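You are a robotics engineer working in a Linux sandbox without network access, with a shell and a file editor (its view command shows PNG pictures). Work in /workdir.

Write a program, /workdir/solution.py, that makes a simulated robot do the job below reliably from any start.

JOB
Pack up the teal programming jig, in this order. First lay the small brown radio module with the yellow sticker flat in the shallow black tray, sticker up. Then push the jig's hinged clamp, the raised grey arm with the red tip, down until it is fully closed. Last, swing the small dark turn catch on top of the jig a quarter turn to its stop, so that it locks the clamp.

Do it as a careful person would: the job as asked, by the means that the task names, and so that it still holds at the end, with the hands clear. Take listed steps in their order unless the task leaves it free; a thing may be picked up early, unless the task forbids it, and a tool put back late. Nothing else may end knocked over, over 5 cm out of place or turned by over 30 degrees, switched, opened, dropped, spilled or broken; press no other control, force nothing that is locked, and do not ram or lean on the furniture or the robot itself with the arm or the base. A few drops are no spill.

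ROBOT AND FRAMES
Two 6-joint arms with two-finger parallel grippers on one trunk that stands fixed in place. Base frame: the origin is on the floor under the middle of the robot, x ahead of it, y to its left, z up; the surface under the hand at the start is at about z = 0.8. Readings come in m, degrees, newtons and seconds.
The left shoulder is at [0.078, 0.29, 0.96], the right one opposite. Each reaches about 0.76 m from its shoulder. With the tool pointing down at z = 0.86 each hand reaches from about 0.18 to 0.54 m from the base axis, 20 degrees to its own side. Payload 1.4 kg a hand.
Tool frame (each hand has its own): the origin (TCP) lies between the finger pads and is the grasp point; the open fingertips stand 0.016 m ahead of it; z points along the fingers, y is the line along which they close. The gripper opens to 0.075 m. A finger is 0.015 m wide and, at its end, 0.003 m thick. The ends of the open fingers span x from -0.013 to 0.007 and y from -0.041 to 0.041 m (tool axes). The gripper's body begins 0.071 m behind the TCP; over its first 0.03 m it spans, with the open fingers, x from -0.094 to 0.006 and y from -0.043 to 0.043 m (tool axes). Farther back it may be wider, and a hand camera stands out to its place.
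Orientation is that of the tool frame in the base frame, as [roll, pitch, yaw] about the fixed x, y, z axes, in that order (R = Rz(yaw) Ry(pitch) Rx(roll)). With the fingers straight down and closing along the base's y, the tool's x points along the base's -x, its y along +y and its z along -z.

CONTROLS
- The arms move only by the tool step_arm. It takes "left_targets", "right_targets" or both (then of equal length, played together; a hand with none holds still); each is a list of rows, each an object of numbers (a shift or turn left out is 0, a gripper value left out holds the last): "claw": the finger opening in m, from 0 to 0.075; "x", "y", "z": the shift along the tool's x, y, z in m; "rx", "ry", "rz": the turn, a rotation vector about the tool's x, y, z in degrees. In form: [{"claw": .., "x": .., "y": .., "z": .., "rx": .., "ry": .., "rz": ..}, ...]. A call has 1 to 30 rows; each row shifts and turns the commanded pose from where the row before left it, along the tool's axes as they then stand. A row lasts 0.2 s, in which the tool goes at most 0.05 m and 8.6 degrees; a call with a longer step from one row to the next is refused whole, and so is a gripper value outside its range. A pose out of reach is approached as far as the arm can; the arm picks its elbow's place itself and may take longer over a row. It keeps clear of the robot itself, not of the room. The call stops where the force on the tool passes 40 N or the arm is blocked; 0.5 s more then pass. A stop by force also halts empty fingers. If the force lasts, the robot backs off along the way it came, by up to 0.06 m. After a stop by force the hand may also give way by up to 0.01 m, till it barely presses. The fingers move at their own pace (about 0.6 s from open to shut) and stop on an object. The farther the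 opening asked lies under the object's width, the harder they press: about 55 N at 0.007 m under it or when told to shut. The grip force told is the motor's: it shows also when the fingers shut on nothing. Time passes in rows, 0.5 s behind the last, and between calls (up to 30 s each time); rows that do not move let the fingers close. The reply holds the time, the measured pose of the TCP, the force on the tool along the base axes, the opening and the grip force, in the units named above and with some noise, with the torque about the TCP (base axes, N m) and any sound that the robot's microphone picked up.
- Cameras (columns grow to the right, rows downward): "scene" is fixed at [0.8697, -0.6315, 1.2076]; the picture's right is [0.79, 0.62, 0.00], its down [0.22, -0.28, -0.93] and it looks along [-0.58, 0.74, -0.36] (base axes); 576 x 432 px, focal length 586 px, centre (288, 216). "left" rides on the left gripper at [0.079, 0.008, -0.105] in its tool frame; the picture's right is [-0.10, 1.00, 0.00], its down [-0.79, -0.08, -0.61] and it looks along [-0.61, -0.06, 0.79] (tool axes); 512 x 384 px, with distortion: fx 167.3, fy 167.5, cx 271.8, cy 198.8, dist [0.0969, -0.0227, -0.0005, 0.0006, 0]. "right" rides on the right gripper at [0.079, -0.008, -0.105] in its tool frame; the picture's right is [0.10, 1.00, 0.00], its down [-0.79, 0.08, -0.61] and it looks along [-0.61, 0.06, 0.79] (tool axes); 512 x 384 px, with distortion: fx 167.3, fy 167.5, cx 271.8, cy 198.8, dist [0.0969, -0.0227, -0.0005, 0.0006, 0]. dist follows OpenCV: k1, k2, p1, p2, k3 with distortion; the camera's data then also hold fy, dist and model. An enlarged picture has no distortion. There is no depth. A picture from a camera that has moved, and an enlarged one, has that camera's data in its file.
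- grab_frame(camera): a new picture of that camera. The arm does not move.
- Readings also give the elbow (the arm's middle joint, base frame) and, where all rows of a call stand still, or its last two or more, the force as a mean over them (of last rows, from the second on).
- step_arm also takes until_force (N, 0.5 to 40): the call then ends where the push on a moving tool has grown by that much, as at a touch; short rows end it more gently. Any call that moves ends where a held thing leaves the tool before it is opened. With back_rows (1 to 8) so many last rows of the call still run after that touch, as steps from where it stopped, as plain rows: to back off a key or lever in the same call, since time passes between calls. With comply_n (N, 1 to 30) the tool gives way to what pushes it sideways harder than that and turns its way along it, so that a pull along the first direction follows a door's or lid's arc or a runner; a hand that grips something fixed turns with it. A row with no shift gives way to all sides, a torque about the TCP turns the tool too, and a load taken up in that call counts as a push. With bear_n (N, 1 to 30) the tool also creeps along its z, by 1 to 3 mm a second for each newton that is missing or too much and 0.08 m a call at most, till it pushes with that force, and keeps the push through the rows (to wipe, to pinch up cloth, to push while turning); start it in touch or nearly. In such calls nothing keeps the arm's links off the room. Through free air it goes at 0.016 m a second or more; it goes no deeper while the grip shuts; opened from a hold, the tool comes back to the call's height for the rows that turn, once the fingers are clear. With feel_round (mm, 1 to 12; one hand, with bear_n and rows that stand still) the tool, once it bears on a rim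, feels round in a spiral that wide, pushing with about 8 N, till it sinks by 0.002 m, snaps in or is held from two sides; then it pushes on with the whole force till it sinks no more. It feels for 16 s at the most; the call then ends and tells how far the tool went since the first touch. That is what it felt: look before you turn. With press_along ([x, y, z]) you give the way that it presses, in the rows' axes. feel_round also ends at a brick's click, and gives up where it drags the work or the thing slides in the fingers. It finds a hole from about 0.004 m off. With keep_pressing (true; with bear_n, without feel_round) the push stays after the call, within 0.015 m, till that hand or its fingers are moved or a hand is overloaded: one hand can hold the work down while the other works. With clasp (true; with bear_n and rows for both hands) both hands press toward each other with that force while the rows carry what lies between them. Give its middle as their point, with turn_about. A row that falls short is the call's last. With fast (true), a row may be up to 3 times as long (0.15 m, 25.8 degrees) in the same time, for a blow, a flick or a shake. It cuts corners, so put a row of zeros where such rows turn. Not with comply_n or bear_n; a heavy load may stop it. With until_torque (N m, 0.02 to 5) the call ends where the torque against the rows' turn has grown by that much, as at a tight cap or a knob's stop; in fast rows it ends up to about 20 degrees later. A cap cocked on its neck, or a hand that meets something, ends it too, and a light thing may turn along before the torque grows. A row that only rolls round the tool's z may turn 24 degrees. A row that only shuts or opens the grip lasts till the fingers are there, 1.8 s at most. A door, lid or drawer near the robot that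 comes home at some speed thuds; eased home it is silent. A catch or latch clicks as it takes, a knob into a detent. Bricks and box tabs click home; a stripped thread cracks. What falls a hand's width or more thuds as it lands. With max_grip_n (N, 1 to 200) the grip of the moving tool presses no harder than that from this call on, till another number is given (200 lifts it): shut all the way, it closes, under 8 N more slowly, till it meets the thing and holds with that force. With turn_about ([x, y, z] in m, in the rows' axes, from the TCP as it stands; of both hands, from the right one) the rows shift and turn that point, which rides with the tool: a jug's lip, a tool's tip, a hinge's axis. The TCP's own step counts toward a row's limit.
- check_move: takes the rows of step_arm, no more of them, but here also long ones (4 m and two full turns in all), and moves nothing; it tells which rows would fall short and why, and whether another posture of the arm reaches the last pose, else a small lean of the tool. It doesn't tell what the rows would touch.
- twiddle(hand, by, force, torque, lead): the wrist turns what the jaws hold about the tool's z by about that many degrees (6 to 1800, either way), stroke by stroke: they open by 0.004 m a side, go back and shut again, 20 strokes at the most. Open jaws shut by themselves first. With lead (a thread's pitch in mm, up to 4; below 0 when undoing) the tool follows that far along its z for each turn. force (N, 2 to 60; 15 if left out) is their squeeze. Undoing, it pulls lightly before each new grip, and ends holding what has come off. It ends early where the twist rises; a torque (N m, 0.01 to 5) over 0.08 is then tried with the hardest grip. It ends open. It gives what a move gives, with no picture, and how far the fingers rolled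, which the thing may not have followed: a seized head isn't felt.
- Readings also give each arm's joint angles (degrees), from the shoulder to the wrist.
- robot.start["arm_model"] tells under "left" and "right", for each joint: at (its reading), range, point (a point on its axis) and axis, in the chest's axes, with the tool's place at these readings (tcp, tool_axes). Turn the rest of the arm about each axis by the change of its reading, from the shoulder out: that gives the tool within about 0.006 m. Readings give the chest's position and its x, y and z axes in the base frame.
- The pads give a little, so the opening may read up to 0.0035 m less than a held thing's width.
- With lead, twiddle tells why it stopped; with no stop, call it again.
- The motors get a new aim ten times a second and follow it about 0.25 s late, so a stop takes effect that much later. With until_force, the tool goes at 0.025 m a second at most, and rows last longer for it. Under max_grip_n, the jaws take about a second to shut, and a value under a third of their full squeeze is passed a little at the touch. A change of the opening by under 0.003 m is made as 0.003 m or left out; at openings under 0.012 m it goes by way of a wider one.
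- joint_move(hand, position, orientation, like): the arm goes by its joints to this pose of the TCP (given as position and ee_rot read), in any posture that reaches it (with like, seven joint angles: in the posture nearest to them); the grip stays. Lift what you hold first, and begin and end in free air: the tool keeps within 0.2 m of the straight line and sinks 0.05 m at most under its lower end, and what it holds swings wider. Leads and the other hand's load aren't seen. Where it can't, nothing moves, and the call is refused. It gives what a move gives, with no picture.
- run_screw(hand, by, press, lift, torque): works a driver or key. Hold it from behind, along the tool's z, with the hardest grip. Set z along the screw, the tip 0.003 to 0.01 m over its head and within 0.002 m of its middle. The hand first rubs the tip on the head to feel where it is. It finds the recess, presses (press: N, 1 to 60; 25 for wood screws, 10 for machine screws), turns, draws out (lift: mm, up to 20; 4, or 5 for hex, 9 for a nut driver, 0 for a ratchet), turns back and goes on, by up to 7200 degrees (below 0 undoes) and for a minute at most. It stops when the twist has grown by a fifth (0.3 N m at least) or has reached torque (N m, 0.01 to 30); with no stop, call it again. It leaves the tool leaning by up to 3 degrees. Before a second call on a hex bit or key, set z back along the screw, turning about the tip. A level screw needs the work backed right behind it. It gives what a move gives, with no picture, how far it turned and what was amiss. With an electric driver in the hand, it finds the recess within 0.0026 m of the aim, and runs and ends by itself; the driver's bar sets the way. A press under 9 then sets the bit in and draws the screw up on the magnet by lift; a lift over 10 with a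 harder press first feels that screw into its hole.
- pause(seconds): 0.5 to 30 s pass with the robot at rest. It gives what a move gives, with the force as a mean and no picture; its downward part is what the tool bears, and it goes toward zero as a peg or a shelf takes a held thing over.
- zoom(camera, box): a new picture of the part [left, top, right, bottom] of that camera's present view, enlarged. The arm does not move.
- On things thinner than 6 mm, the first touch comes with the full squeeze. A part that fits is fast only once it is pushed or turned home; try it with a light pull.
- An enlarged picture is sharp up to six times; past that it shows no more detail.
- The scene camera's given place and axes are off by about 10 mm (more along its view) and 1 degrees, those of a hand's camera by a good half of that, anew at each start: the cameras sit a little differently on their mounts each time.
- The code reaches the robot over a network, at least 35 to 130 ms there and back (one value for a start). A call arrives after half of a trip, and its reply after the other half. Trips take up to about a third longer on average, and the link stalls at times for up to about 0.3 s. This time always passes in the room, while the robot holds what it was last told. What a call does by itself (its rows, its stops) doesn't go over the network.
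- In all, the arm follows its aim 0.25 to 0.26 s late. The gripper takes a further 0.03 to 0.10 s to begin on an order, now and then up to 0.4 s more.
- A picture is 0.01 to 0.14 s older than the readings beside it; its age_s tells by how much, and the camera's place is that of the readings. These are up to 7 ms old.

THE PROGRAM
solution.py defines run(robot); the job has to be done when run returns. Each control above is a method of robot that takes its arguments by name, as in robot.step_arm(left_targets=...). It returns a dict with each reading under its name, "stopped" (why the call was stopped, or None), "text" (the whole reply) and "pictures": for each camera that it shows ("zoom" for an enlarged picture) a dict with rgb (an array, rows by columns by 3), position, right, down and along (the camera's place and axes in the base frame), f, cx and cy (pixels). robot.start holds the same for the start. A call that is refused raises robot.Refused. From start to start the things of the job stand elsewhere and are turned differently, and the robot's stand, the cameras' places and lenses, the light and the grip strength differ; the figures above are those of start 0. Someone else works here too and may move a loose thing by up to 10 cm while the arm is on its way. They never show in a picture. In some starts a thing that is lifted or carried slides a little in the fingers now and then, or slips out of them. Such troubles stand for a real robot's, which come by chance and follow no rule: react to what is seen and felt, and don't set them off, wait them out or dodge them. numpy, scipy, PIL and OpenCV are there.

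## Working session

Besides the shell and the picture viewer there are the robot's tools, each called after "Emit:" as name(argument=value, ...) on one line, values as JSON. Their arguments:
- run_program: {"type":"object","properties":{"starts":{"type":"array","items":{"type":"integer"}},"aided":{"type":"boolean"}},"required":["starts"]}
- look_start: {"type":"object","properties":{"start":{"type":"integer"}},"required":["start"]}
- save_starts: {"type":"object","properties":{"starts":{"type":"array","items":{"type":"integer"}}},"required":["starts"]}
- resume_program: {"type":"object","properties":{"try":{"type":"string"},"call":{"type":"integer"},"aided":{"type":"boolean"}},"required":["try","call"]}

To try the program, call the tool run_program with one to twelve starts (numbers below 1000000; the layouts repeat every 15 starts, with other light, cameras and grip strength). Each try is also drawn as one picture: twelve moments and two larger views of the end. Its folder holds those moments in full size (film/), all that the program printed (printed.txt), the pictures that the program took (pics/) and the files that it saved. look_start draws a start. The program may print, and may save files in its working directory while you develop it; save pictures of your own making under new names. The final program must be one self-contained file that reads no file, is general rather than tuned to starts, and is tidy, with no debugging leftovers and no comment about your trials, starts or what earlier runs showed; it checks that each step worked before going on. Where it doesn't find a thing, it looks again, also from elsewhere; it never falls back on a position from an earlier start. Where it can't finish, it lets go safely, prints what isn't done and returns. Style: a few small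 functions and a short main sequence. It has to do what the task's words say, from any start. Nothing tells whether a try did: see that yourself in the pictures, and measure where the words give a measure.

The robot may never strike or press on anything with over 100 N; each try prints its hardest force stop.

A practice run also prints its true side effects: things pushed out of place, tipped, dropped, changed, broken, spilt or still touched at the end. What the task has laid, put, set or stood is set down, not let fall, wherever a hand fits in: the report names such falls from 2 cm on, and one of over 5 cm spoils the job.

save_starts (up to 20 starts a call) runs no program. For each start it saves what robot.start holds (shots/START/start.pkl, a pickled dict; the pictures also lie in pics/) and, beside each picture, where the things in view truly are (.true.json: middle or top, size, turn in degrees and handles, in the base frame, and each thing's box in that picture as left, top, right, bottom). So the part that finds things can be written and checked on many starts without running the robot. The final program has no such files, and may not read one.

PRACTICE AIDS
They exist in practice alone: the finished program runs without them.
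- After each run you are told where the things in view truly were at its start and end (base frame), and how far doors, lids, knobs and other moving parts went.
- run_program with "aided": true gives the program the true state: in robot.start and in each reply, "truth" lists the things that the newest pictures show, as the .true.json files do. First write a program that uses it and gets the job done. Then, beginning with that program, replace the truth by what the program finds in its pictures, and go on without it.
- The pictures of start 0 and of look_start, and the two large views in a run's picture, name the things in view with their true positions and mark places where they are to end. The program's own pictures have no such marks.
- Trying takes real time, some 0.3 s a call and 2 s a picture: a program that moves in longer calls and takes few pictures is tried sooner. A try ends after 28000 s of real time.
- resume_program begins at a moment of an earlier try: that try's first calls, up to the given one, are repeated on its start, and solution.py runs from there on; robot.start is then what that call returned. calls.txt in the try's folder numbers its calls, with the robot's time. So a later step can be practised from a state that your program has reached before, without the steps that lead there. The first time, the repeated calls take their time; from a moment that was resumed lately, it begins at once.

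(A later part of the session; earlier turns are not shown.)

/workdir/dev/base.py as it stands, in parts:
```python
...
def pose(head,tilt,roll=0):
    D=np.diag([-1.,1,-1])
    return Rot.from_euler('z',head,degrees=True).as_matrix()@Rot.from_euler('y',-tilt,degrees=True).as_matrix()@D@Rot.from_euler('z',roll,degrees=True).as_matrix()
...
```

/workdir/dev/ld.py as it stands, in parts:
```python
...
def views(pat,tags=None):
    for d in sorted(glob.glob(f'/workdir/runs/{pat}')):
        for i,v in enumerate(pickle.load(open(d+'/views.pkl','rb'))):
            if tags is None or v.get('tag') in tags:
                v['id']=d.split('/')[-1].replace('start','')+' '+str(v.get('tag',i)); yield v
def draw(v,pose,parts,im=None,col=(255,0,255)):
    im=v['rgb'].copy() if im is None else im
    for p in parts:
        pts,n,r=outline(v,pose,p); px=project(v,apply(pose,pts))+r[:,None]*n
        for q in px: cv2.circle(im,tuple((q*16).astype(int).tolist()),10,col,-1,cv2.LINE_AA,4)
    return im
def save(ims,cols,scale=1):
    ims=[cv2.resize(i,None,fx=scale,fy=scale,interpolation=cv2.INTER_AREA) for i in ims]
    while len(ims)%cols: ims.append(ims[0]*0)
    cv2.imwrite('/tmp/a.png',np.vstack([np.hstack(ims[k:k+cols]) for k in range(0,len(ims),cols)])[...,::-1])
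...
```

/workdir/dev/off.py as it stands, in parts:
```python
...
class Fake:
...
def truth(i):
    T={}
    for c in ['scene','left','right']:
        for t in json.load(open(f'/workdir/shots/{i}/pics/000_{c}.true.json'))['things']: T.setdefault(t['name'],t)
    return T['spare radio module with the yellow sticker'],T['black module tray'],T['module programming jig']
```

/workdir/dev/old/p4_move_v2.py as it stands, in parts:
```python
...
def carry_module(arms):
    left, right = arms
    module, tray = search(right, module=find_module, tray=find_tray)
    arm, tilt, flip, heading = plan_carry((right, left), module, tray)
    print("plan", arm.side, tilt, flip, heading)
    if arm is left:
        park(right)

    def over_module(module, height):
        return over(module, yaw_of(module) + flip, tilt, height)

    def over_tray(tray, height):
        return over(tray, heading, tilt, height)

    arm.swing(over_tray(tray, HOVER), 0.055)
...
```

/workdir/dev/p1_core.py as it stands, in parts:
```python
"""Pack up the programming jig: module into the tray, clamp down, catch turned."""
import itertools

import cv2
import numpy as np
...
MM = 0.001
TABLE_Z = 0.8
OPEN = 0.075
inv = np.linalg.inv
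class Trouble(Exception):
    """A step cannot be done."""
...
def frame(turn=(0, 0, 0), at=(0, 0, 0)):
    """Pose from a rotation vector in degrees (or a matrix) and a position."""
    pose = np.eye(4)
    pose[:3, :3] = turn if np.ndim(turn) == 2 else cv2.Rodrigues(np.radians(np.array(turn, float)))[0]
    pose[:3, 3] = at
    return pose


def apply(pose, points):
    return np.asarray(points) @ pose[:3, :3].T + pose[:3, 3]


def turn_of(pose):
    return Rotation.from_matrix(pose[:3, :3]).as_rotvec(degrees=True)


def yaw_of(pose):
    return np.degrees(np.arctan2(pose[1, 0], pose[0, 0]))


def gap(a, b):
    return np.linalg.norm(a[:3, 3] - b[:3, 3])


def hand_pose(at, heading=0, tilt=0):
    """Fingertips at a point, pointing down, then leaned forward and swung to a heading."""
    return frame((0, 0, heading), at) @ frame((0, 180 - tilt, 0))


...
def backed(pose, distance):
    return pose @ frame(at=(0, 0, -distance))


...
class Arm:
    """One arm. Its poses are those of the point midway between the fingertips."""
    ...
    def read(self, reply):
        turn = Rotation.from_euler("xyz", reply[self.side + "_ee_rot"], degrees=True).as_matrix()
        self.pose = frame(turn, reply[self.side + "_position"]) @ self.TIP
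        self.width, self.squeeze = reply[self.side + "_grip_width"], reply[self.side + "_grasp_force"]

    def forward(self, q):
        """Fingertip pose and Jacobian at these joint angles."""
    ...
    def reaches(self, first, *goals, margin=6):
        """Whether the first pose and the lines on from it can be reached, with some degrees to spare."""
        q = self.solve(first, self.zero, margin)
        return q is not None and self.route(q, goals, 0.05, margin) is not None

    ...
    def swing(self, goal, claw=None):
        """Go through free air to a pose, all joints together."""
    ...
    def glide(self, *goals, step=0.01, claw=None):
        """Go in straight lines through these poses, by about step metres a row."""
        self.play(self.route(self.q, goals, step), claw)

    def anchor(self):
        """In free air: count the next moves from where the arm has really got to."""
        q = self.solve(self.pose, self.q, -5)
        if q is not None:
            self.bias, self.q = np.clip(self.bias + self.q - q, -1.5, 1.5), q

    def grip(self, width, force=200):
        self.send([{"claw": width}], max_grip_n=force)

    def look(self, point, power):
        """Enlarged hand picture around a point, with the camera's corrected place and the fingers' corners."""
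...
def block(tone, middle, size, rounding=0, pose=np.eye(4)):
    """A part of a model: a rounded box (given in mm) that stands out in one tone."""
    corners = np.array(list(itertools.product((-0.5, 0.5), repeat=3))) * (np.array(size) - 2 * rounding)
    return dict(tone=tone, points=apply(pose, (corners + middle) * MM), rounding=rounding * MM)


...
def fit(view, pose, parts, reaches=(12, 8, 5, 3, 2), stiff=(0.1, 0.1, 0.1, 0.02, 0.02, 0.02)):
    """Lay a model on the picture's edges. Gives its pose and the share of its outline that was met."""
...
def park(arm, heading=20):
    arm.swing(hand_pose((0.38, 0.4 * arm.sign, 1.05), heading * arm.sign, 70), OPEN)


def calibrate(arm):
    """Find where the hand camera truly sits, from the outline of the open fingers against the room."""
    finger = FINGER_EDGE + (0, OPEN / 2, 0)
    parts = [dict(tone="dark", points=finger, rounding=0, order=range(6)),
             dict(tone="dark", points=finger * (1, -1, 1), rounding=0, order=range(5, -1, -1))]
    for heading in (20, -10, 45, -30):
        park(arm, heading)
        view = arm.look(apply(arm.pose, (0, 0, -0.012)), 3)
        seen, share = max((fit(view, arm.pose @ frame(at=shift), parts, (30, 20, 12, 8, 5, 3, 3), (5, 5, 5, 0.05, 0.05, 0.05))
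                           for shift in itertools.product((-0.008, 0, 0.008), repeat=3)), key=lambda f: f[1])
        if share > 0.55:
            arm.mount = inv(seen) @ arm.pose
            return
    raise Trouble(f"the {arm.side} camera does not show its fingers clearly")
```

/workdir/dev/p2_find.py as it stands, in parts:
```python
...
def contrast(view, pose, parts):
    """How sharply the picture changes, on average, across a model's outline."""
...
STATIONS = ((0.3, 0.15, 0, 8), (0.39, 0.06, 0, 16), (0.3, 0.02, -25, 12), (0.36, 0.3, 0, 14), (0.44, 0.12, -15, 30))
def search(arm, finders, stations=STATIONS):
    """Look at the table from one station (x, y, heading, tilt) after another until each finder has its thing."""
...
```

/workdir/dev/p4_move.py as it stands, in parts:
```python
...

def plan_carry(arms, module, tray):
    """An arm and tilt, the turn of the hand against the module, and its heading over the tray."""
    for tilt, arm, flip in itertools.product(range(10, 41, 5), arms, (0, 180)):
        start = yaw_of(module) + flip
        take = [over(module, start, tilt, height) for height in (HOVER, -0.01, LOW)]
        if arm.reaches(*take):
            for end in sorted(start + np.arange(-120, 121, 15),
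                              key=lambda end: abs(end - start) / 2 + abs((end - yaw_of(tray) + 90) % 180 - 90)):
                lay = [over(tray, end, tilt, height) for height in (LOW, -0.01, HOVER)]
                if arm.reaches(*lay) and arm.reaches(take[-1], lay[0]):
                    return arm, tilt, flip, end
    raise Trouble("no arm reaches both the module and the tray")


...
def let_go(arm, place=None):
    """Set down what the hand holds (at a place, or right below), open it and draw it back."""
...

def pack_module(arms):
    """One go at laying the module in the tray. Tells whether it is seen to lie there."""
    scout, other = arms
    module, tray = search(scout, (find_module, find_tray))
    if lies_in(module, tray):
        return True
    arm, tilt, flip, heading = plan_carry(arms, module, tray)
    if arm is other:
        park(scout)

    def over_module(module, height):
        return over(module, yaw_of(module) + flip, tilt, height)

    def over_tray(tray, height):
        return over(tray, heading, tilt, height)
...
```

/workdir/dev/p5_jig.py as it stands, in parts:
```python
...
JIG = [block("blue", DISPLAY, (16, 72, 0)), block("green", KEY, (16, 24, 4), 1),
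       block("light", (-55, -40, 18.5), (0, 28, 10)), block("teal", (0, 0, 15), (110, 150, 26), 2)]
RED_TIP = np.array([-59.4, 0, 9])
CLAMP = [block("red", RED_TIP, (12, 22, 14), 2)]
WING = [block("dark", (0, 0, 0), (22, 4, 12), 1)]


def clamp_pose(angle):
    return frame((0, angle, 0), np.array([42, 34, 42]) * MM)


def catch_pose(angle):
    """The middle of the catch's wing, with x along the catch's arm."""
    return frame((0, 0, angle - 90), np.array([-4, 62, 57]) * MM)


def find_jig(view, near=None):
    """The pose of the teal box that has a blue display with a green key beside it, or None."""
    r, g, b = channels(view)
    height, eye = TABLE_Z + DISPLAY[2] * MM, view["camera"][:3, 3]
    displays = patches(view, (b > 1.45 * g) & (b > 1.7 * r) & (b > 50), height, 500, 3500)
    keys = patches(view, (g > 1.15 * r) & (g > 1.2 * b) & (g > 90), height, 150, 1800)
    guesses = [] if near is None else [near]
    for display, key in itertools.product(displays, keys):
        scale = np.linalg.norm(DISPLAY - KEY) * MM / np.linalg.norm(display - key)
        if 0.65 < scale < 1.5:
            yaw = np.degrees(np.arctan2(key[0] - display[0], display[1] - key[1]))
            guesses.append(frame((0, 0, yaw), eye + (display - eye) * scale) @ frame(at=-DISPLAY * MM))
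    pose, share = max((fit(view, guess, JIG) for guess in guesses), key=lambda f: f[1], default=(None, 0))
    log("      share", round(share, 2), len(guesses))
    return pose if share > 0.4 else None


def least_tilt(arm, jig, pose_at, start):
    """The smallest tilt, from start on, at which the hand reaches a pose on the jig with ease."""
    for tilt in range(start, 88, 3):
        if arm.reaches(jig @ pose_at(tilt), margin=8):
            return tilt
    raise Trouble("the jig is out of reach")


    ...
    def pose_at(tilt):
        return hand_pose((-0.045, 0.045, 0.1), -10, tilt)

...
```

```bash
cd /workdir/dev; tail -n +3 ../runs/013_start0/log.txt | grep -v watch | cut -c1-170 | tail -48; tail -22 ../runs/013_start1/log.txt | grep -v watch| cut -c1-150
```

```text
 24s l inspect/line_up n8 at [550.6  68.7 897. ] err [-2.3  0.6 -3. ] F [-7.4  4.6 -1.4] w 75.0
      share 0.97 2
   find_jig #2 [590.7  31.7 808. ] tilt [-0.7 -2.1] yaw -3
 25s l inspect/line_up n1 at [545.6  79.7 905.5] err [ 1.3 -0.4 -0.2] F [ 7.7 -4.2  0.6] w 75.0
      share 0.97 2
   find_jig #3 [592.3  34.1 809.5] tilt [-0.6 -2.2] yaw -2
   inspect 102 87 0.58 0.66
 27s l push_clamp/grip n1 at [545.7  81.  906.2] err [-0.4  0.8  0.2] F [ 1.1 -0.2 -0.3] w 0.0
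 29s l close_clamp/push_clamp n8 at [675.   60.1 922.3] err [ 0.8 -2.8 -1.4] F [-14.1   4.8  -3.5] w 0.0
 36s l close_clamp/push_clamp n30 at [585.5  67.5 868.5] err [2.1 1.2 1.7] F [ 5.9 -2.4  1.2] w 0.0 heard: click
 37s l close_clamp/push_clamp n3 at [587.2  66.3 865.3] err [ 8.1 -0.1 11. ] F [ 5.5 -1.1  3.7] w 0.0
 39s l close_clamp/push_clamp n5 at [580.2  69.5 896.4] err [2.7 2.6 2.1] F [-0.1 -0.1 -2.5] w 0.0
 40s l inspect/line_up n2 at [546.9  82.7 912.2] err [1.3 0.5 5. ] F [-4.3  3.9 -2.3] w 75.0
      share 0.94 2
   find_jig #5 [590.7  31.1 809. ] tilt [-0.6 -2.3] yaw -3
   inspect 0 86 0.93 0.68
 43s l lock_catch/search n11 at [ 439.2  118.6 1000.3] err [-0.8 -1.4  0.3] F [-2.3  1.7 -2.6] w 75.0
      share 0.88 1
   find_jig #7 [596.   19.8 806.6] tilt [-1.  -3.6] yaw -3
 46s l inspect/line_up n9 at [551.5  66.4 895.7] err [-1.9 -0.7 -4.3] F [-7.1  3.7 -1.2] w 75.0
      share 0.93 2
   find_jig #8 [590.8  32.  807.7] tilt [-0.7 -2.1] yaw -2
 47s l inspect/line_up n1 at [543.3  79.8 904.8] err [-0.8 -0.4 -0.5] F [ 6.3 -3.9  0.3] w 75.0
      share 0.92 2
   find_jig #9 [591.9  34.3 809.3] tilt [-0.6 -2.3] yaw -2
   inspect 0 88 0.94 0.6
 49s l twist_catch/line_up n3 at [566.9  99.4 893.5] err [1.5 0.4 2.1] F [ 3.7 -1.8 -0.5] w 24.3
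      share 0.9 2
   find_jig #11 [590.5  36.8 809.1] tilt [-0.  -2.1] yaw -2
 50s l lock_catch/twist_catch n4 at [588.9  99.4 867. ] err [-0.6  0.6 -1. ] F [-5.4  0.4  0.4] w 24.3
 52s l twist_catch/grip n1 at [590.5  99.2 868.9] err [1.  0.4 0.9] F [-3.2  0.4  1. ] w 3.6
 56s l lock_catch/twist_catch n16 at [589.4  95.4 868.8] err [ 1.5 -0.9  0.9] F [-10.2   0.4  -0.7] w 3.6
 58s l let_go/grip n1 at [589.3  95.7 868.9] err [ 1.4 -0.7  1. ] F [-3.8  0.   0.1] w 17.7
 60s l twist_catch/let_go n8 at [578.8 113.5 928.4] err [ 0.6 -1.  -1.1] F [-0.3 -0.3 -3.1] w 17.7
 63s l inspect/line_up n11 at [545.8  82.3 905.6] err [ 1.   0.1 -1.4] F [-6.5  4.7 -1. ] w 75.0
      share 0.95 2
   find_jig #16 [589.8  31.4 808.3] tilt [-0.5 -2.2] yaw -3
   inspect 0 32 0.94 0.7
 68s l lock_catch/push_catch n18 at [530.6 106.9 902.7] err [-0.9 -0.1  1.4] F [ 1.6 -1.1  0.5] w 0.0
 69s l push_catch/line_up n3 at [558.7 106.9 859.5] err [-2.3  1.6 -2.9] F [-8.2  3.8  1.2] w 0.0
      share 0.43 1
   find_jig #19 [588.8  34.8 810. ] tilt [-0.3 -2. ] yaw -2
 72s l lock_catch/push_catch n10 at [582.4 107.4 863.6] err [-4.2  0.2 -1.9] F [-5.9  1.9  0.6] w 0.0
 74s l lock_catch/push_catch n7 at [542.1 106.6 909.6] err [ 1.9 -2.4  5.7] F [ 3.3 -0.9 -1.6] w 0.0
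 78s l inspect/line_up n18 at [543.5  79.2 909.5] err [ 0.4 -0.3  3.4] F [-6.3  3.  -1.1] w 74.7
      share 0.91 2
   find_jig #21 [590.9  33.2 808.3] tilt [-0.5 -2.1] yaw -2
   inspect 0 15 0.9 0.63
   find_jig #12 [641.9  -8.1 804. ] tilt [-0.3 -0.8] yaw -2
 53s l lock_catch/twist_catch n4 at [643.2  53.5 865. ] err [ 0.8 -0.6  2.3] F [-7.3  3.3 -0.5] w 24.0
 55s l twist_catch/grip n1 at [644.8  54.3 863.9] err [2.5 0.2 1.2] F [ 0.7 -0.6  1.1] w 3.7
 59s l lock_catch/twist_catch n16 at [642.3  50.  866.5] err [ 1.5 -1.6  3.8] F [-10.3   1.5  -0.3] w 3.7
 60s l let_go/grip n1 at [642.1  50.2 866. ] err [ 1.4 -1.4  3.3] F [-8.9  1.9 -1.6] w 17.7
 62s l twist_catch/let_go n8 at [633.8  68.7 928.7] err [ 2.  -0.4  1.9] F [-11.9   2.6  -1.3] w 17.7
 65s l inspect/line_up n11 at [599.   36.4 904.9] err [ 1.3 -1.4  1.7] F [-8.9  5.3 -2.4] w 75.0
      share 0.95 2
   find_jig #17 [640.4 -13.1 803.3] tilt [-0.8 -0.9] yaw -2
   inspect 0 33 0.94 0.65
 70s l lock_catch/push_catch n18 at [584.2  63.5 896.2] err [ 0.1  0.8 -1.2] F [ 5.9 -4.2 -0.5] w 0.0
 71s l push_catch/line_up n3 at [611.2  63.4 855.7] err [-1.5  2.5 -2.2] F [-0.9 -0.2 -1.1] w 0.0
      share 0.33 1
   find_jig #20 None
      share 0.36 1
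   find_jig #21 None
   TROUBLE a thing is no longer where it was
```

```bash
cd /workdir/dev; cat > t19.py <<'EOF'
exec(open('ld.py').read()); exec(open('p5_jig.py').read())
def big(v,K): return dict(rgb=cv2.resize((255*(v['rgb']/255.)**.75).astype('u1'),None,fx=K,fy=K,interpolation=cv2.INTER_CUBIC),camera=v['camera'],f=v['f']*K,cx=v['cx']*K,cy=v['cy']*K)
A=list(views('013_start0')); B=list(views('013_start1'))
ims=[draw(big(A[19],1),A[19]['find_jig'],JIG),draw(big(B[20],1),B[17]['find_jig'],JIG),cv2.resize(A[20]['rgb'],(512,384))]
for v,c in ((A[10],90),(A[17],30),(A[22],0)):
    ims.append(draw(big(v,1),v['jig']@catch_pose(c),WING))
save(ims,3,1)
EOF
python t19.py
```

```text
(no output)
```

View /tmp/a.png

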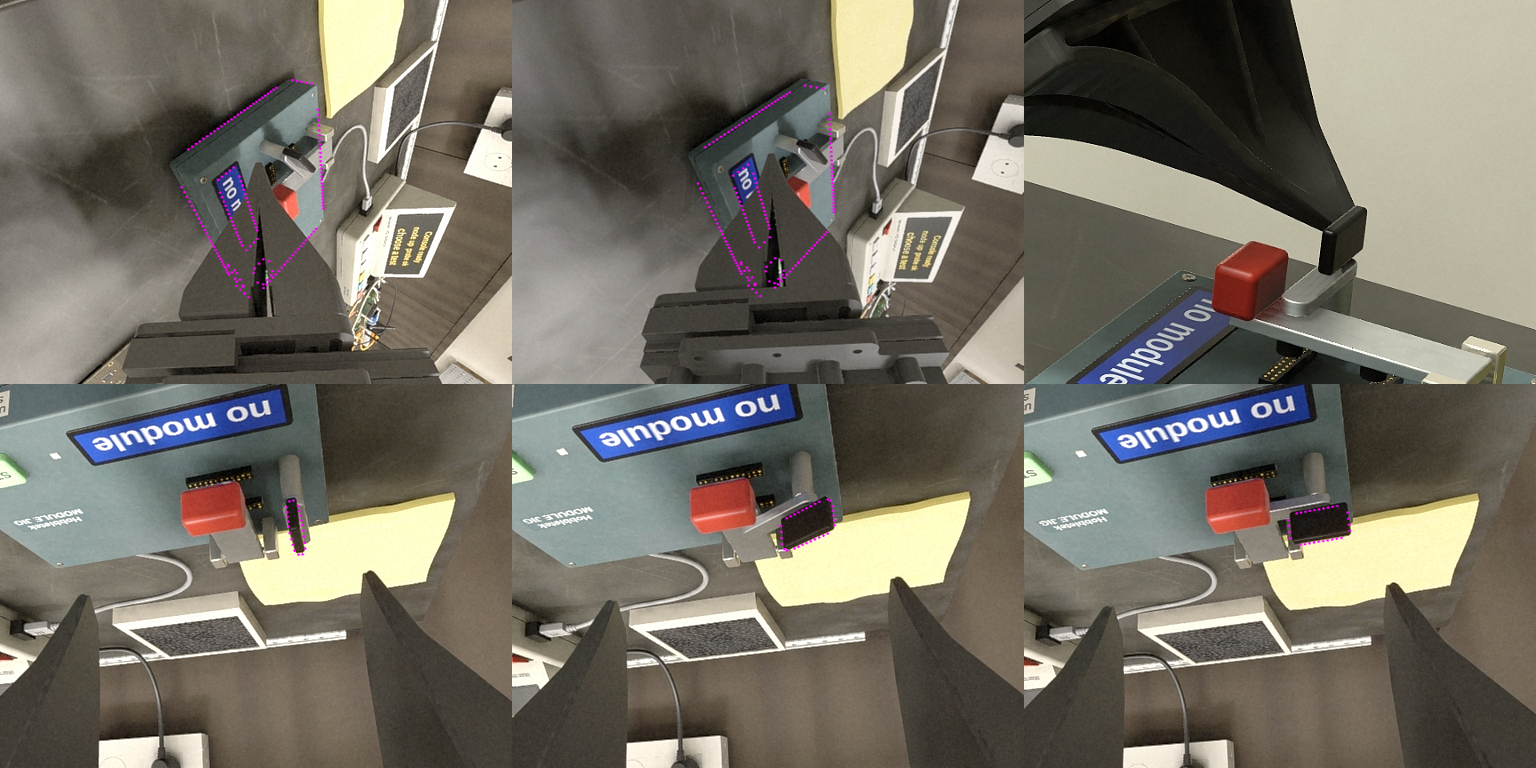

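```bash
cd /workdir/dev; cat > t19.py <<'EOF'
exec(open('ld.py').read()); exec(open('p5_jig.py').read())
def part_angle(view,jig,pose_at,parts,angles,stiff):
    fits=[fit(view,jig@pose_at(a),parts,(6,4,3,2),stiff) for a in angles]
    sc=[s*contrast(view,p,parts) for p,s in fits]
    k=int(np.argmax(sc)); rel=inv(jig@pose_at(0))@fits[k][0]
    return turn_of(rel),(inv(jig@pose_at(angles[k]))@fits[k][0])[:3,3]*1000,round(sc[k],2),[round(yaw_of(inv(jig@pose_at(0))@p)) for p,s in fits],np.round(sc,2)
for v in views('013_*'):
    if 'jig' in v:
        print(v['id'],*part_angle(v,v['jig'],catch_pose,WING,range(0,91,15),(9,9,0.02,0.5,0.5,0.5)))
EOF
python t19.py
```

```text
013_0 4 [-0.   -0.   87.75] [-0.35 -0.23 -0.74] 0.56 [0, 15, 28, 45, 60, 88, 88] [ 0.    0.    0.01 -0.   -0.    0.56  0.49]
013_0 6 [-0.   -0.   84.99] [-0.29 -0.51 -0.5 ] 0.44 [0, 26, 27, 45, 70, 85, 86] [ 0.    0.02  0.02 -0.    0.02  0.44  0.41]
013_0 10 [-0.    0.   88.34] [-0.1  -0.32 -0.9 ] 0.68 [0, 15, 26, 64, 63, 88, 88] [ 0.    0.   -0.    0.03  0.03  0.68  0.49]
013_0 17 [-0.    0.01 33.4 ] [ 0.21  0.13 -0.86] 0.86 [33, 31, 33, 33, 31, 75, 90] [0.86 0.72 0.86 0.86 0.73 0.   0.03]
013_0 22 [-0.   -0.   -0.03] [-0.36 -0.07 -0.68] 0.82 [0, 0, 0, 0, 60, 75, 86] [0.82 0.78 0.78 0.78 0.   0.   0.01]
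013_1 4 [-0.01 -0.   86.64] [-0.47 -0.2  -1.48] 0.68 [0, 13, 14, 48, 60, 87, 88] [ 0.    0.03  0.04  0.01 -0.    0.68  0.49]
013_1 6 [-0.   -0.   84.71] [-0.32 -0.31 -0.47] 0.28 [12, 26, 20, 45, 68, 85, 85] [0.06 0.01 0.02 0.   0.01 0.28 0.28]
013_1 10 [-0.    0.   88.04] [-0.06 -0.11 -1.  ] 0.57 [11, 12, 30, 64, 71, 88, 88] [0.02 0.02 0.   0.05 0.08 0.53 0.57]
013_1 18 [-0.    0.01 32.64] [ 0.55  0.19 -1.1 ] 0.88 [33, 32, 33, 33, 33, 75, 99] [ 0.88  0.88  0.88  0.88  0.88 -0.    0.02]
013_6 4 [-0.    0.   86.51] [ 0.88 -0.33  0.43] 0.34 [0, -1, 23, 33, 60, 87, 85] [0.04 0.01 0.03 0.03 0.   0.34 0.31]
013_6 6 [-0.   0.  84.8] [-0.02 -0.26 -0.59] 0.27 [12, 15, 27, 45, 70, 85, 85] [0.04 0.02 0.02 0.   0.02 0.27 0.27]
013_6 10 [-0.   -0.   83.93] [ 0.45 -0.69  0.26] 0.35 [0, 22, 25, 31, 79, 86, 84] [0.   0.02 0.01 0.02 0.06 0.3  0.35]
013_6 17 [-0.    0.01 34.11] [ 0.45  0.49 -1.49] 0.84 [33, 32, 33, 34, 31, 75, 90] [ 0.83  0.66  0.83  0.84  0.4  -0.    0.  ]
```

```bash
cd /workdir/dev; python - <<'EOF'
s=open('p5_jig.py').read()
s=s[:s.index("def least_tilt")]+'''def easiest(arm, jig, path_at, start):
    """A path in the jig's frame, at the smallest tilt of the hand, from start on, that is within easy reach."""
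    for path in map(path_at, range(start, 88, 3)):
        if arm.reaches(*(jig @ path), margin=8):
            return np.array(path)
    raise Trouble("the jig is out of reach")


def line_up(arm, jig, pose, claw):
    """Go to a pose in the jig's frame and look at the jig from there, until the two agree."""
    for _ in range(4):
        arm.glide(jig @ pose, step=0.02, claw=claw)
        seen = sight(arm, find_jig, jig, 1.6)
        arm.anchor()
        shift, jig = gap(seen @ pose, jig @ pose), seen
        if shift < 0.008:
            return jig
    raise Trouble("the jig does not keep its place")


def inspect(arm, jig):
    """From just above the jig: its pose, and the angles of its clamp and its catch."""
    above, = easiest(arm, jig, lambda tilt: [hand_pose((-0.045, 0.045, 0.1), -10, tilt)], 35)
    jig = line_up(arm, jig, above, OPEN)
    view = arm.look(apply(jig, (0.01, 0.045, 0.068)), 3)
    clamp = max(range(-4, 106), key=lambda angle: contrast(view, jig @ clamp_pose(angle), CLAMP))
    wing, share = max((fit(view, jig @ catch_pose(angle), WING, (6, 4, 3, 2), (9, 9, 0.02, 0.5, 0.5, 0.5))
                       for angle in range(0, 91, 15)), key=lambda f: f[1] * contrast(view, f[0], WING))
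    catch = yaw_of(inv(jig @ catch_pose(0)) @ wing)
    view["jig"] = jig  #DEV
    log("   inspect", clamp, round(catch, 1), round(contrast(view, jig @ clamp_pose(clamp), CLAMP), 2), round(share, 2))  #DEV
    return jig, clamp if clamp < 92 else 105, catch if catch < 78 else 90


# ---------------------------------------------------------------- step 2: the clamp down

def push_clamp(arm, jig, angle):
    """Lay the flat side of the shut fingers over the clamp's tip, and draw it over and down."""
    def path_at(tilt):
        def touch(at, lift):
            edge = apply(clamp_pose(at), (RED_TIP + (-6, 0, 7)) * MM) + (0, 0, lift)
            return hand_pose(edge, -15, np.interp(at, (0, angle), (42, tilt))) @ frame(at=(-0.0065, 0, 0.009))

        return [backed(touch(angle, 0.015), 0.03), touch(angle, 0.012),
                *(touch(at, -0.01) for at in np.linspace(angle, 0, 8)), touch(0, 0.03)]

    path = jig @ easiest(arm, jig, path_at, 42)
    arm.grip(0)
    arm.glide(*path[:2], step=0.02)
    arm.anchor()
    arm.glide(*path[2:-1], step=0.005)
    arm.glide(path[-1])


def close_clamp(left, right):
    """One go at closing the clamp. Tells whether it is seen to be shut."""
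    park(right)
    jig, clamp, _ = inspect(left, *search(left, [find_jig], STATIONS[::-1]))
    if clamp > SHUT:
        push_clamp(left, jig, clamp)
        jig, clamp, _ = inspect(left, jig)
    return clamp <= SHUT


# ---------------------------------------------------------------- step 3: the catch to its stop

def twist_catch(arm, jig, angle, to):
    """Take the catch by its wing and turn it between these angles."""
    def path_at(tilt):
        return [catch_pose(at) @ hand_pose((0.003, 0, 0.002), 0, tilt) for at in np.linspace(angle, to, 9)]

    path = easiest(arm, jig, path_at, 45)
    jig = line_up(arm, jig, backed(path[0], 0.035), 0.024)
    arm.glide(jig @ path[0])
    arm.grip(0, force=12)
    if arm.width > 0.002:
        arm.glide(*jig @ path[1:])
    let_go(arm)


def push_catch(arm, jig):
    """Push the tail of the catch's wing away with the broad end of the shut fingers, till it meets its stop."""
    def path_at(tilt):
        return [hand_pose(catch_pose(0)[:3, 3] + np.array([ahead - 4, 10, up - 1]) * MM, -8, tilt) @ frame((0, 0, 90))
                for ahead, up in ((-25, 45), (-20, 0), (7, 0), (-15, 0), (-35, 45))]

    path = easiest(arm, jig, path_at, 45)
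    path = line_up(arm, jig, path[0], OPEN) @ path
    arm.grip(0)
    arm.glide(path[1])
    arm.anchor()
    arm.glide(path[2], step=0.003)
    arm.glide(*path[3:])


def lock_catch(left, right):
    """One go at turning the catch. Tells whether it is seen to stand at its stop over the shut clamp."""
    park(right)
    jig, clamp, catch = inspect(left, *search(left, [find_jig], STATIONS[::-1]))
    if clamp <= SHUT and catch > 50:
        twist_catch(left, jig, catch, 30)
        jig, clamp, catch = inspect(left, jig)
    if clamp <= SHUT and catch <= 50:
        push_catch(left, jig)
        jig, clamp, catch = inspect(left, jig)
    return max(clamp, catch) <= SHUT
'''
s=s.replace('WING = [block("dark", (0, 0, 0), (22, 4, 12), 1)]\n','WING = [block("dark", (0, 0, 0), (22, 4, 12), 1)]\nSHUT = 3.5  # degrees within which a part is seen as shut\n')
s=s.replace('len(guesses))\n    return pose if share > 0.4','len(guesses))  #DEV\n    return pose if share > 0.45')
open('p5_jig.py','w').write(s)
s=open('p4_move.py').read()
s=s.replace('''def pack_module(arms):''','''def pack_module(left, right):''').replace('''    scout, other = arms
    module, tray = search(scout, (find_module, find_tray))''','''    park(left)
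    module, tray = search(right, [find_module, find_tray])''').replace('''plan_carry(arms, module, tray)
    if arm is other:
        park(scout)''','''plan_carry((right, left), module, tray)
    log("   plan", arm.side, tilt, flip, heading)  #DEV
    if arm is left:
        park(right)''')
open('p4_move.py','w').write(s)
EOF
cat > p6_main.py <<'EOF'


# ---------------------------------------------------------------- the job

def ready_cameras(*arms):
    return all([calibrate(arm) for arm in arms])


def achieve(step, arms):
    """Have up to four goes at a step, letting go after each that was cut short. Tells whether one worked."""
    for _ in range(4):
        try:
            if step(*arms):
                return True
        except (Trouble, arms[0].robot.Refused) as trouble:
            print(f"{step.__name__}: {trouble}")
            for arm in arms:
                if arm.pose[2, 3] < TABLE_Z + 0.15:
                    with suppress(Trouble, arm.robot.Refused):
                        let_go(arm)
    return False


def run(robot):
    arms = Arm(robot, "left"), Arm(robot, "right")
    steps = [(ready_cameras, "checking the hand cameras"), (pack_module, "laying the module in the tray"),
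             (close_clamp, "closing the clamp"), (lock_catch, "turning the catch")]
    while steps and achieve(steps[0][0], arms):
        steps.pop(0)
    for arm in arms:
        with suppress(Trouble, robot.Refused):
            park(arm)
    print("Not done: " + ", ".join(name for _, name in steps) if steps else "The jig is packed up.")
EOF
python - <<'EOF'
s=open('/workdir/dev/p1_core.py').read()
s=s.replace("import itertools\n","import itertools\nfrom contextlib import suppress\n")
s=s.replace('''            return
    raise Trouble(f"the {arm.side} camera does not show its fingers clearly")''','''            return True
    return False''').replace('''from the outline of the open fingers against the room."""''','''from the outline of the open fingers. Tells whether it could."""''')
open('/workdir/dev/p1_core.py','w').write(s)
EOF
cat > mk.sh <<'EOF'
#!/bin/sh
cd /workdir/dev
if [ "$1" = final ]; then cat p1_core.py p2_find.py p3_mod.py p4_move.py p5_jig.py p6_main.py | grep -v '#DEV' > ../solution.py
else cat p1_core.py p2_find.py p3_mod.py p4_move.py p5_jig.py ${1:-p6_main.py} devtail.py > ../solution.py; fi
EOF
chmod +x mk.sh
cat > t17.py <<'EOF'
for f in ('p1_core','p2_find','p3_mod','p4_move','p5_jig'): exec(open(f+'.py').read())
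from off import *
def log(*a): pass
class Dry(Arm):
    def send(s,rows,**k):
        s.pose=s.forward(s.q)[0]; s.width=0.004
        s.worst=min(getattr(s,'worst',99),min((s.q-s.range[:,0]).min(),(s.range[:,1]-s.q).min()))
def sight(arm,find,thing,power): return thing
_e=easiest
def easiest(arm,jig,path_at,start):
    def g(t): T.append(t); return path_at(t)
    return _e(arm,jig,g,start)
for x,y in ((.59,.04),(.64,.04),(.64,-.01),(.66,-.03),(.5,0.05)):
  for pitch,dz in ((0,0),(5,-.01),(-4,0.01)):
    jig=frame((0,pitch,0),(x,y,0.8+dz)); T=[]; a=Dry(Fake(0),'left'); out=[]
    def insp(): line_up(a, jig, easiest(a, jig, lambda tilt: [hand_pose((-0.045, 0.045, 0.1), -10, tilt)], 35)[0], OPEN)
    a.swing(hand_pose((0.44,0.12,1),-15,30))
    for name,f in (('i',insp),('clamp',lambda:push_clamp(a,jig,105)),('i',insp),('twist',lambda:twist_catch(a,jig,90,30)),('i',insp),('push',lambda:push_catch(a,jig)),('i',insp)):
        a.worst=99
        try: f(); out.append(f'{name} {T[-1]}/{a.worst:.0f}')
        except Trouble as e: out.append(f'{name} FAIL')
    print(x,y,pitch,*out,sep=' | ')
EOF
cat > t20.py <<'EOF'
for f in ('p1_core','p2_find','p3_mod','p4_move'): exec(open(f+'.py').read())
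from off import *; import time
rng=np.random.default_rng(0); r=Fake(0); L,R=Arm(r,'left'),Arm(r,'right'); bad=n=0
for i in range(15):
    m,t,j=truth(i); res=[]
    for k in range(8):
        M,T=np.array(m['centre'][:2]),np.array(t['centre'][:2]); d=rng.uniform(0.05,0.1)*np.array([np.cos(a:=rng.uniform(0,6.3)),np.sin(a)])
        if k%2: T=T+d
        else: M=M+d
        if not(0.25<M[0]<0.53 and M[1]<0.14 and 0.27<T[0]<0.53): continue
        n+=1
        try: p=plan_carry((R,L),frame((0,0,m['yaw']),(*M,0.8)),frame((0,0,t['yaw']+90),(*T,0.8))); res.append(p[0].side[0]+str(p[1]))
        except Trouble: res.append(f'NONE{M}{T}'); bad+=1
    print(i,*res,flush=True)
print(bad,n)
EOF
(python t17.py > /tmp/o1.txt & python t20.py > /tmp/o2.txt; wait); cat /tmp/o1.txt /tmp/o2.txt
```

```text
0.59 | 0.04 | 0 | i 35/55 | clamp 48/22 | i 35/55 | twist 45/50 | i 35/55 | push 45/43 | i 35/55
0.59 | 0.04 | 5 | i 35/45 | clamp 51/9 | i 35/45 | twist 45/38 | i 35/45 | push 45/44 | i 35/45
0.59 | 0.04 | -4 | i 35/61 | clamp 42/14 | i 35/61 | twist 45/57 | i 35/61 | push 45/42 | i 35/61
0.64 | 0.04 | 0 | i 35/36 | clamp 57/12 | i 35/36 | twist 45/22 | i 35/36 | push 45/41 | i 35/36
0.64 | 0.04 | 5 | i 35/15 | clamp 63/12 | i 35/15 | twist 48/6 | i 35/15 | push 45/41 | i 35/15
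0.64 | 0.04 | -4 | i 35/47 | clamp 54/19 | i 35/47 | twist 45/35 | i 35/47 | push 45/40 | i 35/47
0.64 | -0.01 | 0 | i 35/20 | clamp 63/16 | i 35/20 | twist 45/14 | i 35/20 | push 45/44 | i 35/20
0.64 | -0.01 | 5 | i 41/21 | clamp FAIL | i 41/21 | twist 51/15 | i 41/21 | push 45/41 | i 41/21
0.64 | -0.01 | -4 | i 35/35 | clamp 57/10 | i 35/35 | twist 45/30 | i 35/35 | push 45/43 | i 35/35
0.66 | -0.03 | 0 | i 41/20 | clamp FAIL | i 41/20 | twist 51/14 | i 41/20 | push 45/36 | i 41/20
0.66 | -0.03 | 5 | i 47/21 | clamp FAIL | i 47/21 | twist 57/14 | i 47/21 | push 45/22 | i 47/21
0.66 | -0.03 | -4 | i 35/13 | clamp 66/13 | i 35/13 | twist 45/5 | i 35/13 | push 45/44 | i 35/13
0.5 | 0.05 | 0 | i 35/62 | clamp 42/55 | i 35/62 | twist 45/57 | i 35/62 | push 45/47 | i 35/62
0.5 | 0.05 | 5 | i 35/56 | clamp 42/44 | i 35/56 | twist 45/55 | i 35/56 | push 45/48 | i 35/56
0.5 | 0.05 | -4 | i 35/66 | clamp 42/60 | i 35/66 | twist 45/56 | i 35/66 | push 45/45 | i 35/66
0 r20 r10 r15 r10 r15 r10 r30 r10
1 r10 r10 r10 r10 r10 r10 r10 r10
2 r10 r10 r10 r10 r10 r10 r10
3 r10 r10 r10 r10 r10 r10 r10 r10
4 r10 r15 l15 r15 l15 l10 l15 l10
5 r10 r15 r10 r15 r10 r15 r15 r15
6 r25 r40 r10 r15
7 r20 r10 r25 r10 r10 r10 r15 r10
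8 r15 r10 r10 r10 r10 r10 r10 r10
9 r10 r10 r10 r10 r10 r10
10 r10 r10 r10 r10 r10 r10 r10 r10
11 l15 l10 l10 l10 l10
12 r10 l10 r10 l10
13 r10 r10 r10 r10 r10 r10 r30 r10
14 r10 r10 r10 r10 r10 r10 r10
0 105
```

```bash
cd /workdir/dev; sed -i 's/np.interp(at, (0, angle), (42, tilt)))/np.interp(at, (0, angle), (max(tilt - 20, 42), tilt)))/; s/range(start, 88, 3)/range(start, 82, 3)/' p5_jig.py; python t17.py | cut -d'|' -f1-5 | sed -n 4,12p; ./mk.sh
```

```text
0.64 | 0.04 | 0 | i 35/36 | clamp 57/12 
0.64 | 0.04 | 5 | i 35/15 | clamp 63/12 
0.64 | 0.04 | -4 | i 35/47 | clamp 54/19 
0.64 | -0.01 | 0 | i 35/20 | clamp 63/16 
0.64 | -0.01 | 5 | i 41/21 | clamp 69/15 
0.64 | -0.01 | -4 | i 35/35 | clamp 57/10 
0.66 | -0.03 | 0 | i 41/20 | clamp 72/17 
0.66 | -0.03 | 5 | i 47/21 | clamp 78/14 
0.66 | -0.03 | -4 | i 35/13 | clamp 66/13 
```

Emit:
run_program(starts=[4,6,7,9])

```text
start 4: the program ran to its end; ended at 158 s after 81 calls; force stops 0; side effects: none; picture: runs/014_start4/film.png
truly, at the start (base frame, m): spare radio module with the yellow sticker middle [0.426, 0.072, 0.805], turned 9.0 degrees; black module tray middle [0.397, -0.091, 0.804], turned -111.0 degrees; jig clamp middle [0.646, 0.074, 0.881], turned to 105.0 degrees (shut 0.0, open 105.0); jig turn catch middle [0.593, 0.102, 0.852], turned to 90.0 degrees (shut 0.0, open 90.0); spare radio module with the orange sticker middle [0.39, -0.274, 0.805], turned -90.0 degrees; START key middle [0.554, -0.008, 0.83], slid to -0.0 (shut 0.0, open 0.002); spare radio module with the blue sticker middle [0.39, -0.374, 0.805], turned -90.0 degrees; module programming jig middle [0.59, 0.04, 0.823], turned -90.0 degrees; tester contact arm middle [0.549, -0.306, 0.834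], turned to -40.0 degrees (shut -40.0, open 0.0); coin cell tester middle [0.54, -0.33, 0.811], turned -90.0 degrees
truly, at the end (base frame, m): spare radio module with the yellow sticker middle [0.402, -0.089, 0.807], turned -21.0 degrees; black module tray middle [0.397, -0.091, 0.804], turned -111.0 degrees; jig clamp middle [0.59, 0.074, 0.846], turned to -0.0 degrees (shut 0.0, open 105.0); jig turn catch middle [0.585, 0.095, 0.852], turned to -0.0 degrees (shut 0.0, open 90.0); spare radio module with the blue sticker middle [0.39, -0.374, 0.805], turned -90.0 degrees; spare radio module with the orange sticker middle [0.39, -0.274, 0.805], turned -90.0 degrees; coin cell marked A middle [0.515, -0.45, 0.802], turned 30.0 degrees; coin cell marked B middle [0.503, -0.486, 0.802], turned 30.0 degrees; tester contact arm middle [0.549, -0.306, 0.834], turned to -40.0 degrees (shut -40.0, open 0.0); coin cell tester middle [0.54, -0.33, 0.811], turned -90.0 degrees; bronze pocket drive middle [0.62, -0.46, 0.804], turned -78.0 degrees; memory stick middle [0.647, -0.296, 0.804], turned -11.0 degrees; black card reader middle [0.693, -0.445, 0.807], turned -98.0 degrees; HALT key middle [0.728, -0.335, 0.84], slid to -0.0 (shut 0.0, open 0.002); SAVE key middle [0.728, -0.301, 0.84], slid to -0.0 (shut 0.0, open 0.002)
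truly, parts that move: jig clamp turns from 0 (shut) to 105 (open) degrees: 105 at the start, -0 to 105 on the way, -0 at the end; jig turn catch turns from 0 (shut) to 90 (open) degrees: 90 at the start, -0 to 90 on the way, -0 at the end; START key slides from 0 (shut) to 2 (open) mm: -0 at the start, -0 to -0 on the way, -0 at the end; tester contact arm turns from -40 (shut) to 0 (open) degrees: -40 at the start, -40 to -40 on the way, -40 at the end; FLASH key slides from 0 (shut) to 2 (open) mm: -0 at the start, -0 to -0 on the way, -0 at the end; METER key slides from 0 (shut) to 2 (open) mm: -0 at the start, -0 to -0 on the way, -0 at the end; HALT key slides from 0 (shut) to 2 (open) mm: -0 at the start, -0 to -0 on the way, -0 at the end; SAVE key slides from 0 (shut) to 2 (open) mm: -0 at the start, -0 to -0 on the way, -0 at the end
The jig is packed up.

start 6: the program ran to its end; ended at 167 s after 80 calls; force stops 0; side effects: none; picture: runs/014_start6/film.png
truly, at the start (base frame, m): spare radio module with the yellow sticker middle [0.488, 0.055, 0.805], turned 5.0 degrees; black module tray middle [0.485, -0.167, 0.804], turned -88.0 degrees; jig clamp middle [0.696, 0.074, 0.881], turned to 105.0 degrees (shut 0.0, open 105.0); jig turn catch middle [0.643, 0.102, 0.852], turned to 90.0 degrees (shut 0.0, open 90.0); START key middle [0.604, -0.008, 0.83], slid to -0.0 (shut 0.0, open 0.002); module programming jig middle [0.64, 0.04, 0.823], turned -90.0 degrees; spare radio module with the orange sticker middle [0.362, -0.45, 0.805], turned -90.0 degrees
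truly, at the end (base frame, m): spare radio module with the yellow sticker middle [0.492, -0.164, 0.807], turned 3.0 degrees; black module tray middle [0.487, -0.166, 0.804], turned -88.0 degrees; jig clamp middle [0.641, 0.074, 0.846], turned to -0.0 degrees (shut 0.0, open 105.0); jig turn catch middle [0.636, 0.095, 0.852], turned to 0.0 degrees (shut 0.0, open 90.0); coin cell marked A middle [0.565, -0.45, 0.802], turned 30.0 degrees; coin cell marked B middle [0.553, -0.486, 0.802], turned 30.0 degrees; tester contact arm middle [0.599, -0.306, 0.834], turned to -40.0 degrees (shut -40.0, open 0.0); coin cell tester middle [0.59, -0.33, 0.811], turned -90.0 degrees; coin cell marked C middle [0.565, -0.522, 0.802], turned 30.0 degrees; bronze pocket drive middle [0.67, -0.46, 0.804], turned -78.0 degrees; memory stick middle [0.697, -0.296, 0.804], turned -11.0 degrees
truly, parts that move: jig clamp turns from 0 (shut) to 105 (open) degrees: 105 at the start, -0 to 105 on the way, -0 at the end; jig turn catch turns from 0 (shut) to 90 (open) degrees: 90 at the start, -0 to 90 on the way, 0 at the end; START key slides from 0 (shut) to 2 (open) mm: -0 at the start, -0 to -0 on the way, -0 at the end; tester contact arm turns from -40 (shut) to 0 (open) degrees: -40 at the start, -40 to -40 on the way, -40 at the end; PING key slides from 0 (shut) to 2 (open) mm: -0 at the start, -0 to -0 on the way, -0 at the end; LOG key slides from 0 (shut) to 2 (open) mm: -0 at the start, -0 to -0 on the way, -0 at the end; console power switch turns from -12 (shut) to 12 (open) degrees: 12 at the start, 12 to 12 on the way, 12 at the end; METER key slides from 0 (shut) to 2 (open) mm: -0 at the start, -0 to -0 on the way, -0 at the end
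The jig is packed up.

start 7: the program ran to its end; ended at 161 s after 80 calls; force stops 0; side effects: none; picture: runs/014_start7/film.png
truly, at the start (base frame, m): spare radio module with the yellow sticker middle [0.418, 0.015, 0.805], turned -128.0 degrees; black module tray middle [0.399, -0.236, 0.804], turned 60.0 degrees; jig clamp middle [0.646, 0.074, 0.881], turned to 105.0 degrees (shut 0.0, open 105.0); jig turn catch middle [0.593, 0.102, 0.852], turned to 90.0 degrees (shut 0.0, open 90.0); START key middle [0.554, -0.008, 0.83], slid to -0.0 (shut 0.0, open 0.002); tester contact arm middle [0.549, -0.306, 0.834], turned to -40.0 degrees (shut -40.0, open 0.0); module programming jig middle [0.59, 0.04, 0.823], turned -90.0 degrees; coin cell tester middle [0.54, -0.33, 0.811], turned -90.0 degrees; spare radio module with the orange sticker middle [0.458, -0.45, 0.805], turned -90.0 degrees; coin cell marked A middle [0.515, -0.45, 0.802], turned 30.0 degrees; memory stick middle [0.647, -0.296, 0.804], turned -11.0 degrees; coin cell marked B middle [0.503, -0.486, 0.802], turned 30.0 degrees
truly, at the end (base frame, m): spare radio module with the yellow sticker middle [0.4, -0.239, 0.807], turned 158.0 degrees; black module tray middle [0.399, -0.236, 0.804], turned 60.0 degrees; jig clamp middle [0.59, 0.074, 0.846], turned to -0.0 degrees (shut 0.0, open 105.0); jig turn catch middle [0.585, 0.095, 0.852], turned to 1.4 degrees (shut 0.0, open 90.0); spare radio module with the orange sticker middle [0.458, -0.45, 0.805], turned -90.0 degrees; coin cell marked A middle [0.515, -0.45, 0.802], turned 30.0 degrees; tester contact arm middle [0.549, -0.306, 0.834], turned to -40.0 degrees (shut -40.0, open 0.0); coin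 cell marked B middle [0.503, -0.486, 0.802], turned 30.0 degrees; spare radio module with the blue sticker middle [0.458, -0.55, 0.805], turned -90.0 degrees; coin cell tester middle [0.54, -0.33, 0.811], turned -90.0 degrees; coin cell marked C middle [0.515, -0.522, 0.802], turned 30.0 degrees; bronze pocket drive middle [0.62, -0.46, 0.804], turned -78.0 degrees; memory stick middle [0.647, -0.296, 0.804], turned -11.0 degrees; black card reader middle [0.693, -0.445, 0.807], turned -98.0 degrees; HALT key middle [0.728, -0.335, 0.84], slid to -0.0 (shut 0.0, open 0.002); SAVE key middle [0.728, -0.301, 0.84], slid to -0.0 (shut 0.0, open 0.002)
truly, parts that move: jig clamp turns from 0 (shut) to 105 (open) degrees: 105 at the start, -0 to 105 on the way, -0 at the end; jig turn catch turns from 0 (shut) to 90 (open) degrees: 90 at the start, 1.4 to 90 on the way, 1.4 at the end; START key slides from 0 (shut) to 2 (open) mm: -0 at the start, -0 to -0 on the way, -0 at the end; tester contact arm turns from -40 (shut) to 0 (open) degrees: -40 at the start, -40 to -40 on the way, -40 at the end; HALT key slides from 0 (shut) to 2 (open) mm: -0 at the start, -0 to -0 on the way, -0 at the end; FLASH key slides from 0 (shut) to 2 (open) mm: -0 at the start, -0 to -0 on the way, -0 at the end; LOG key slides from 0 (shut) to 2 (open) mm: -0 at the start, -0 to -0 on the way, -0 at the end; METER key slides from 0 (shut) to 2 (open) mm: -0 at the start, -0 to -0 on the way, -0 at the end
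The jig is packed up.

start 9: the program ran to its end; ended at 173 s after 106 calls; force stops 0; side effects: none; picture: runs/014_start9/film.png
truly, at the start (base frame, m): spare radio module with the yellow sticker middle [0.48, -0.142, 0.805], turned 20.0 degrees; black module tray middle [0.422, -0.343, 0.804], turned -160.0 degrees; jig clamp middle [0.696, 0.024, 0.881], turned to 105.0 degrees (shut 0.0, open 105.0); jig turn catch middle [0.643, 0.052, 0.852], turned to 90.0 degrees (shut 0.0, open 90.0); tester contact arm middle [0.599, -0.356, 0.834], turned to -40.0 degrees (shut -40.0, open 0.0); coin cell tester middle [0.59, -0.38, 0.811], turned -90.0 degrees; START key middle [0.604, -0.058, 0.83], slid to -0.0 (shut 0.0, open 0.002); spare radio module with the orange sticker middle [0.44, -0.531, 0.805], turned -90.0 degrees; coin cell marked A middle [0.565, -0.5, 0.802], turned 30.0 degrees; module programming jig middle [0.64, -0.01, 0.823], turned -90.0 degrees; coin cell marked B middle [0.553, -0.536, 0.802], turned 30.0 degrees; memory stick middle [0.697, -0.346, 0.804], turned -11.0 degrees
truly, at the end (base frame, m): spare radio module with the yellow sticker middle [0.424, -0.34, 0.807], turned -70.0 degrees; black module tray middle [0.422, -0.343, 0.804], turned -160.0 degrees; jig clamp middle [0.64, 0.024, 0.846], turned to -0.0 degrees (shut 0.0, open 105.0); jig turn catch middle [0.643, 0.052, 0.852], turned to 90.0 degrees (shut 0.0, open 90.0); spare radio module with the orange sticker middle [0.44, -0.531, 0.805], turned -90.0 degrees; tester contact arm middle [0.599, -0.356, 0.834], turned to -40.0 degrees (shut -40.0, open 0.0); coin cell tester middle [0.59, -0.38, 0.811], turned -90.0 degrees; coin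 cell marked A middle [0.565, -0.5, 0.802], turned 30.0 degrees; coin cell marked B middle [0.553, -0.536, 0.802], turned 30.0 degrees; spare radio module with the blue sticker middle [0.44, -0.631, 0.805], turned -90.0 degrees; coin cell marked C middle [0.565, -0.572, 0.802], turned 30.0 degrees; bronze pocket drive middle [0.67, -0.51, 0.804], turned -78.0 degrees; memory stick middle [0.697, -0.346, 0.804], turned -11.0 degrees
truly, parts that move: jig clamp turns from 0 (shut) to 105 (open) degrees: 105 at the start, -0 to 105 on the way, -0 at the end; jig turn catch turns from 0 (shut) to 90 (open) degrees: 90 at the start, 90 to 90 on the way, 90 at the end; tester contact arm turns from -40 (shut) to 0 (open) degrees: -40 at the start, -40 to -40 on the way, -40 at the end; START key slides from 0 (shut) to 2 (open) mm: -0 at the start, -0 to -0 on the way, -0 at the end; SAVE key slides from 0 (shut) to 2 (open) mm: -0 at the start, -0 to -0 on the way, -0 at the end; FLASH key slides from 0 (shut) to 2 (open) mm: -0 at the start, -0 to -0 on the way, -0 at the end; PING key slides from 0 (shut) to 2 (open) mm: -0 at the start, -0 to -0 on the way, -0 at the end; LOG key slides from 0 (shut) to 2 (open) mm: -0 at the start, -0 to -0 on the way, -0 at the end
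lock_catch: the jig does not keep its place
lock_catch: a thing is no longer where it was
Not done: turning the catch
```

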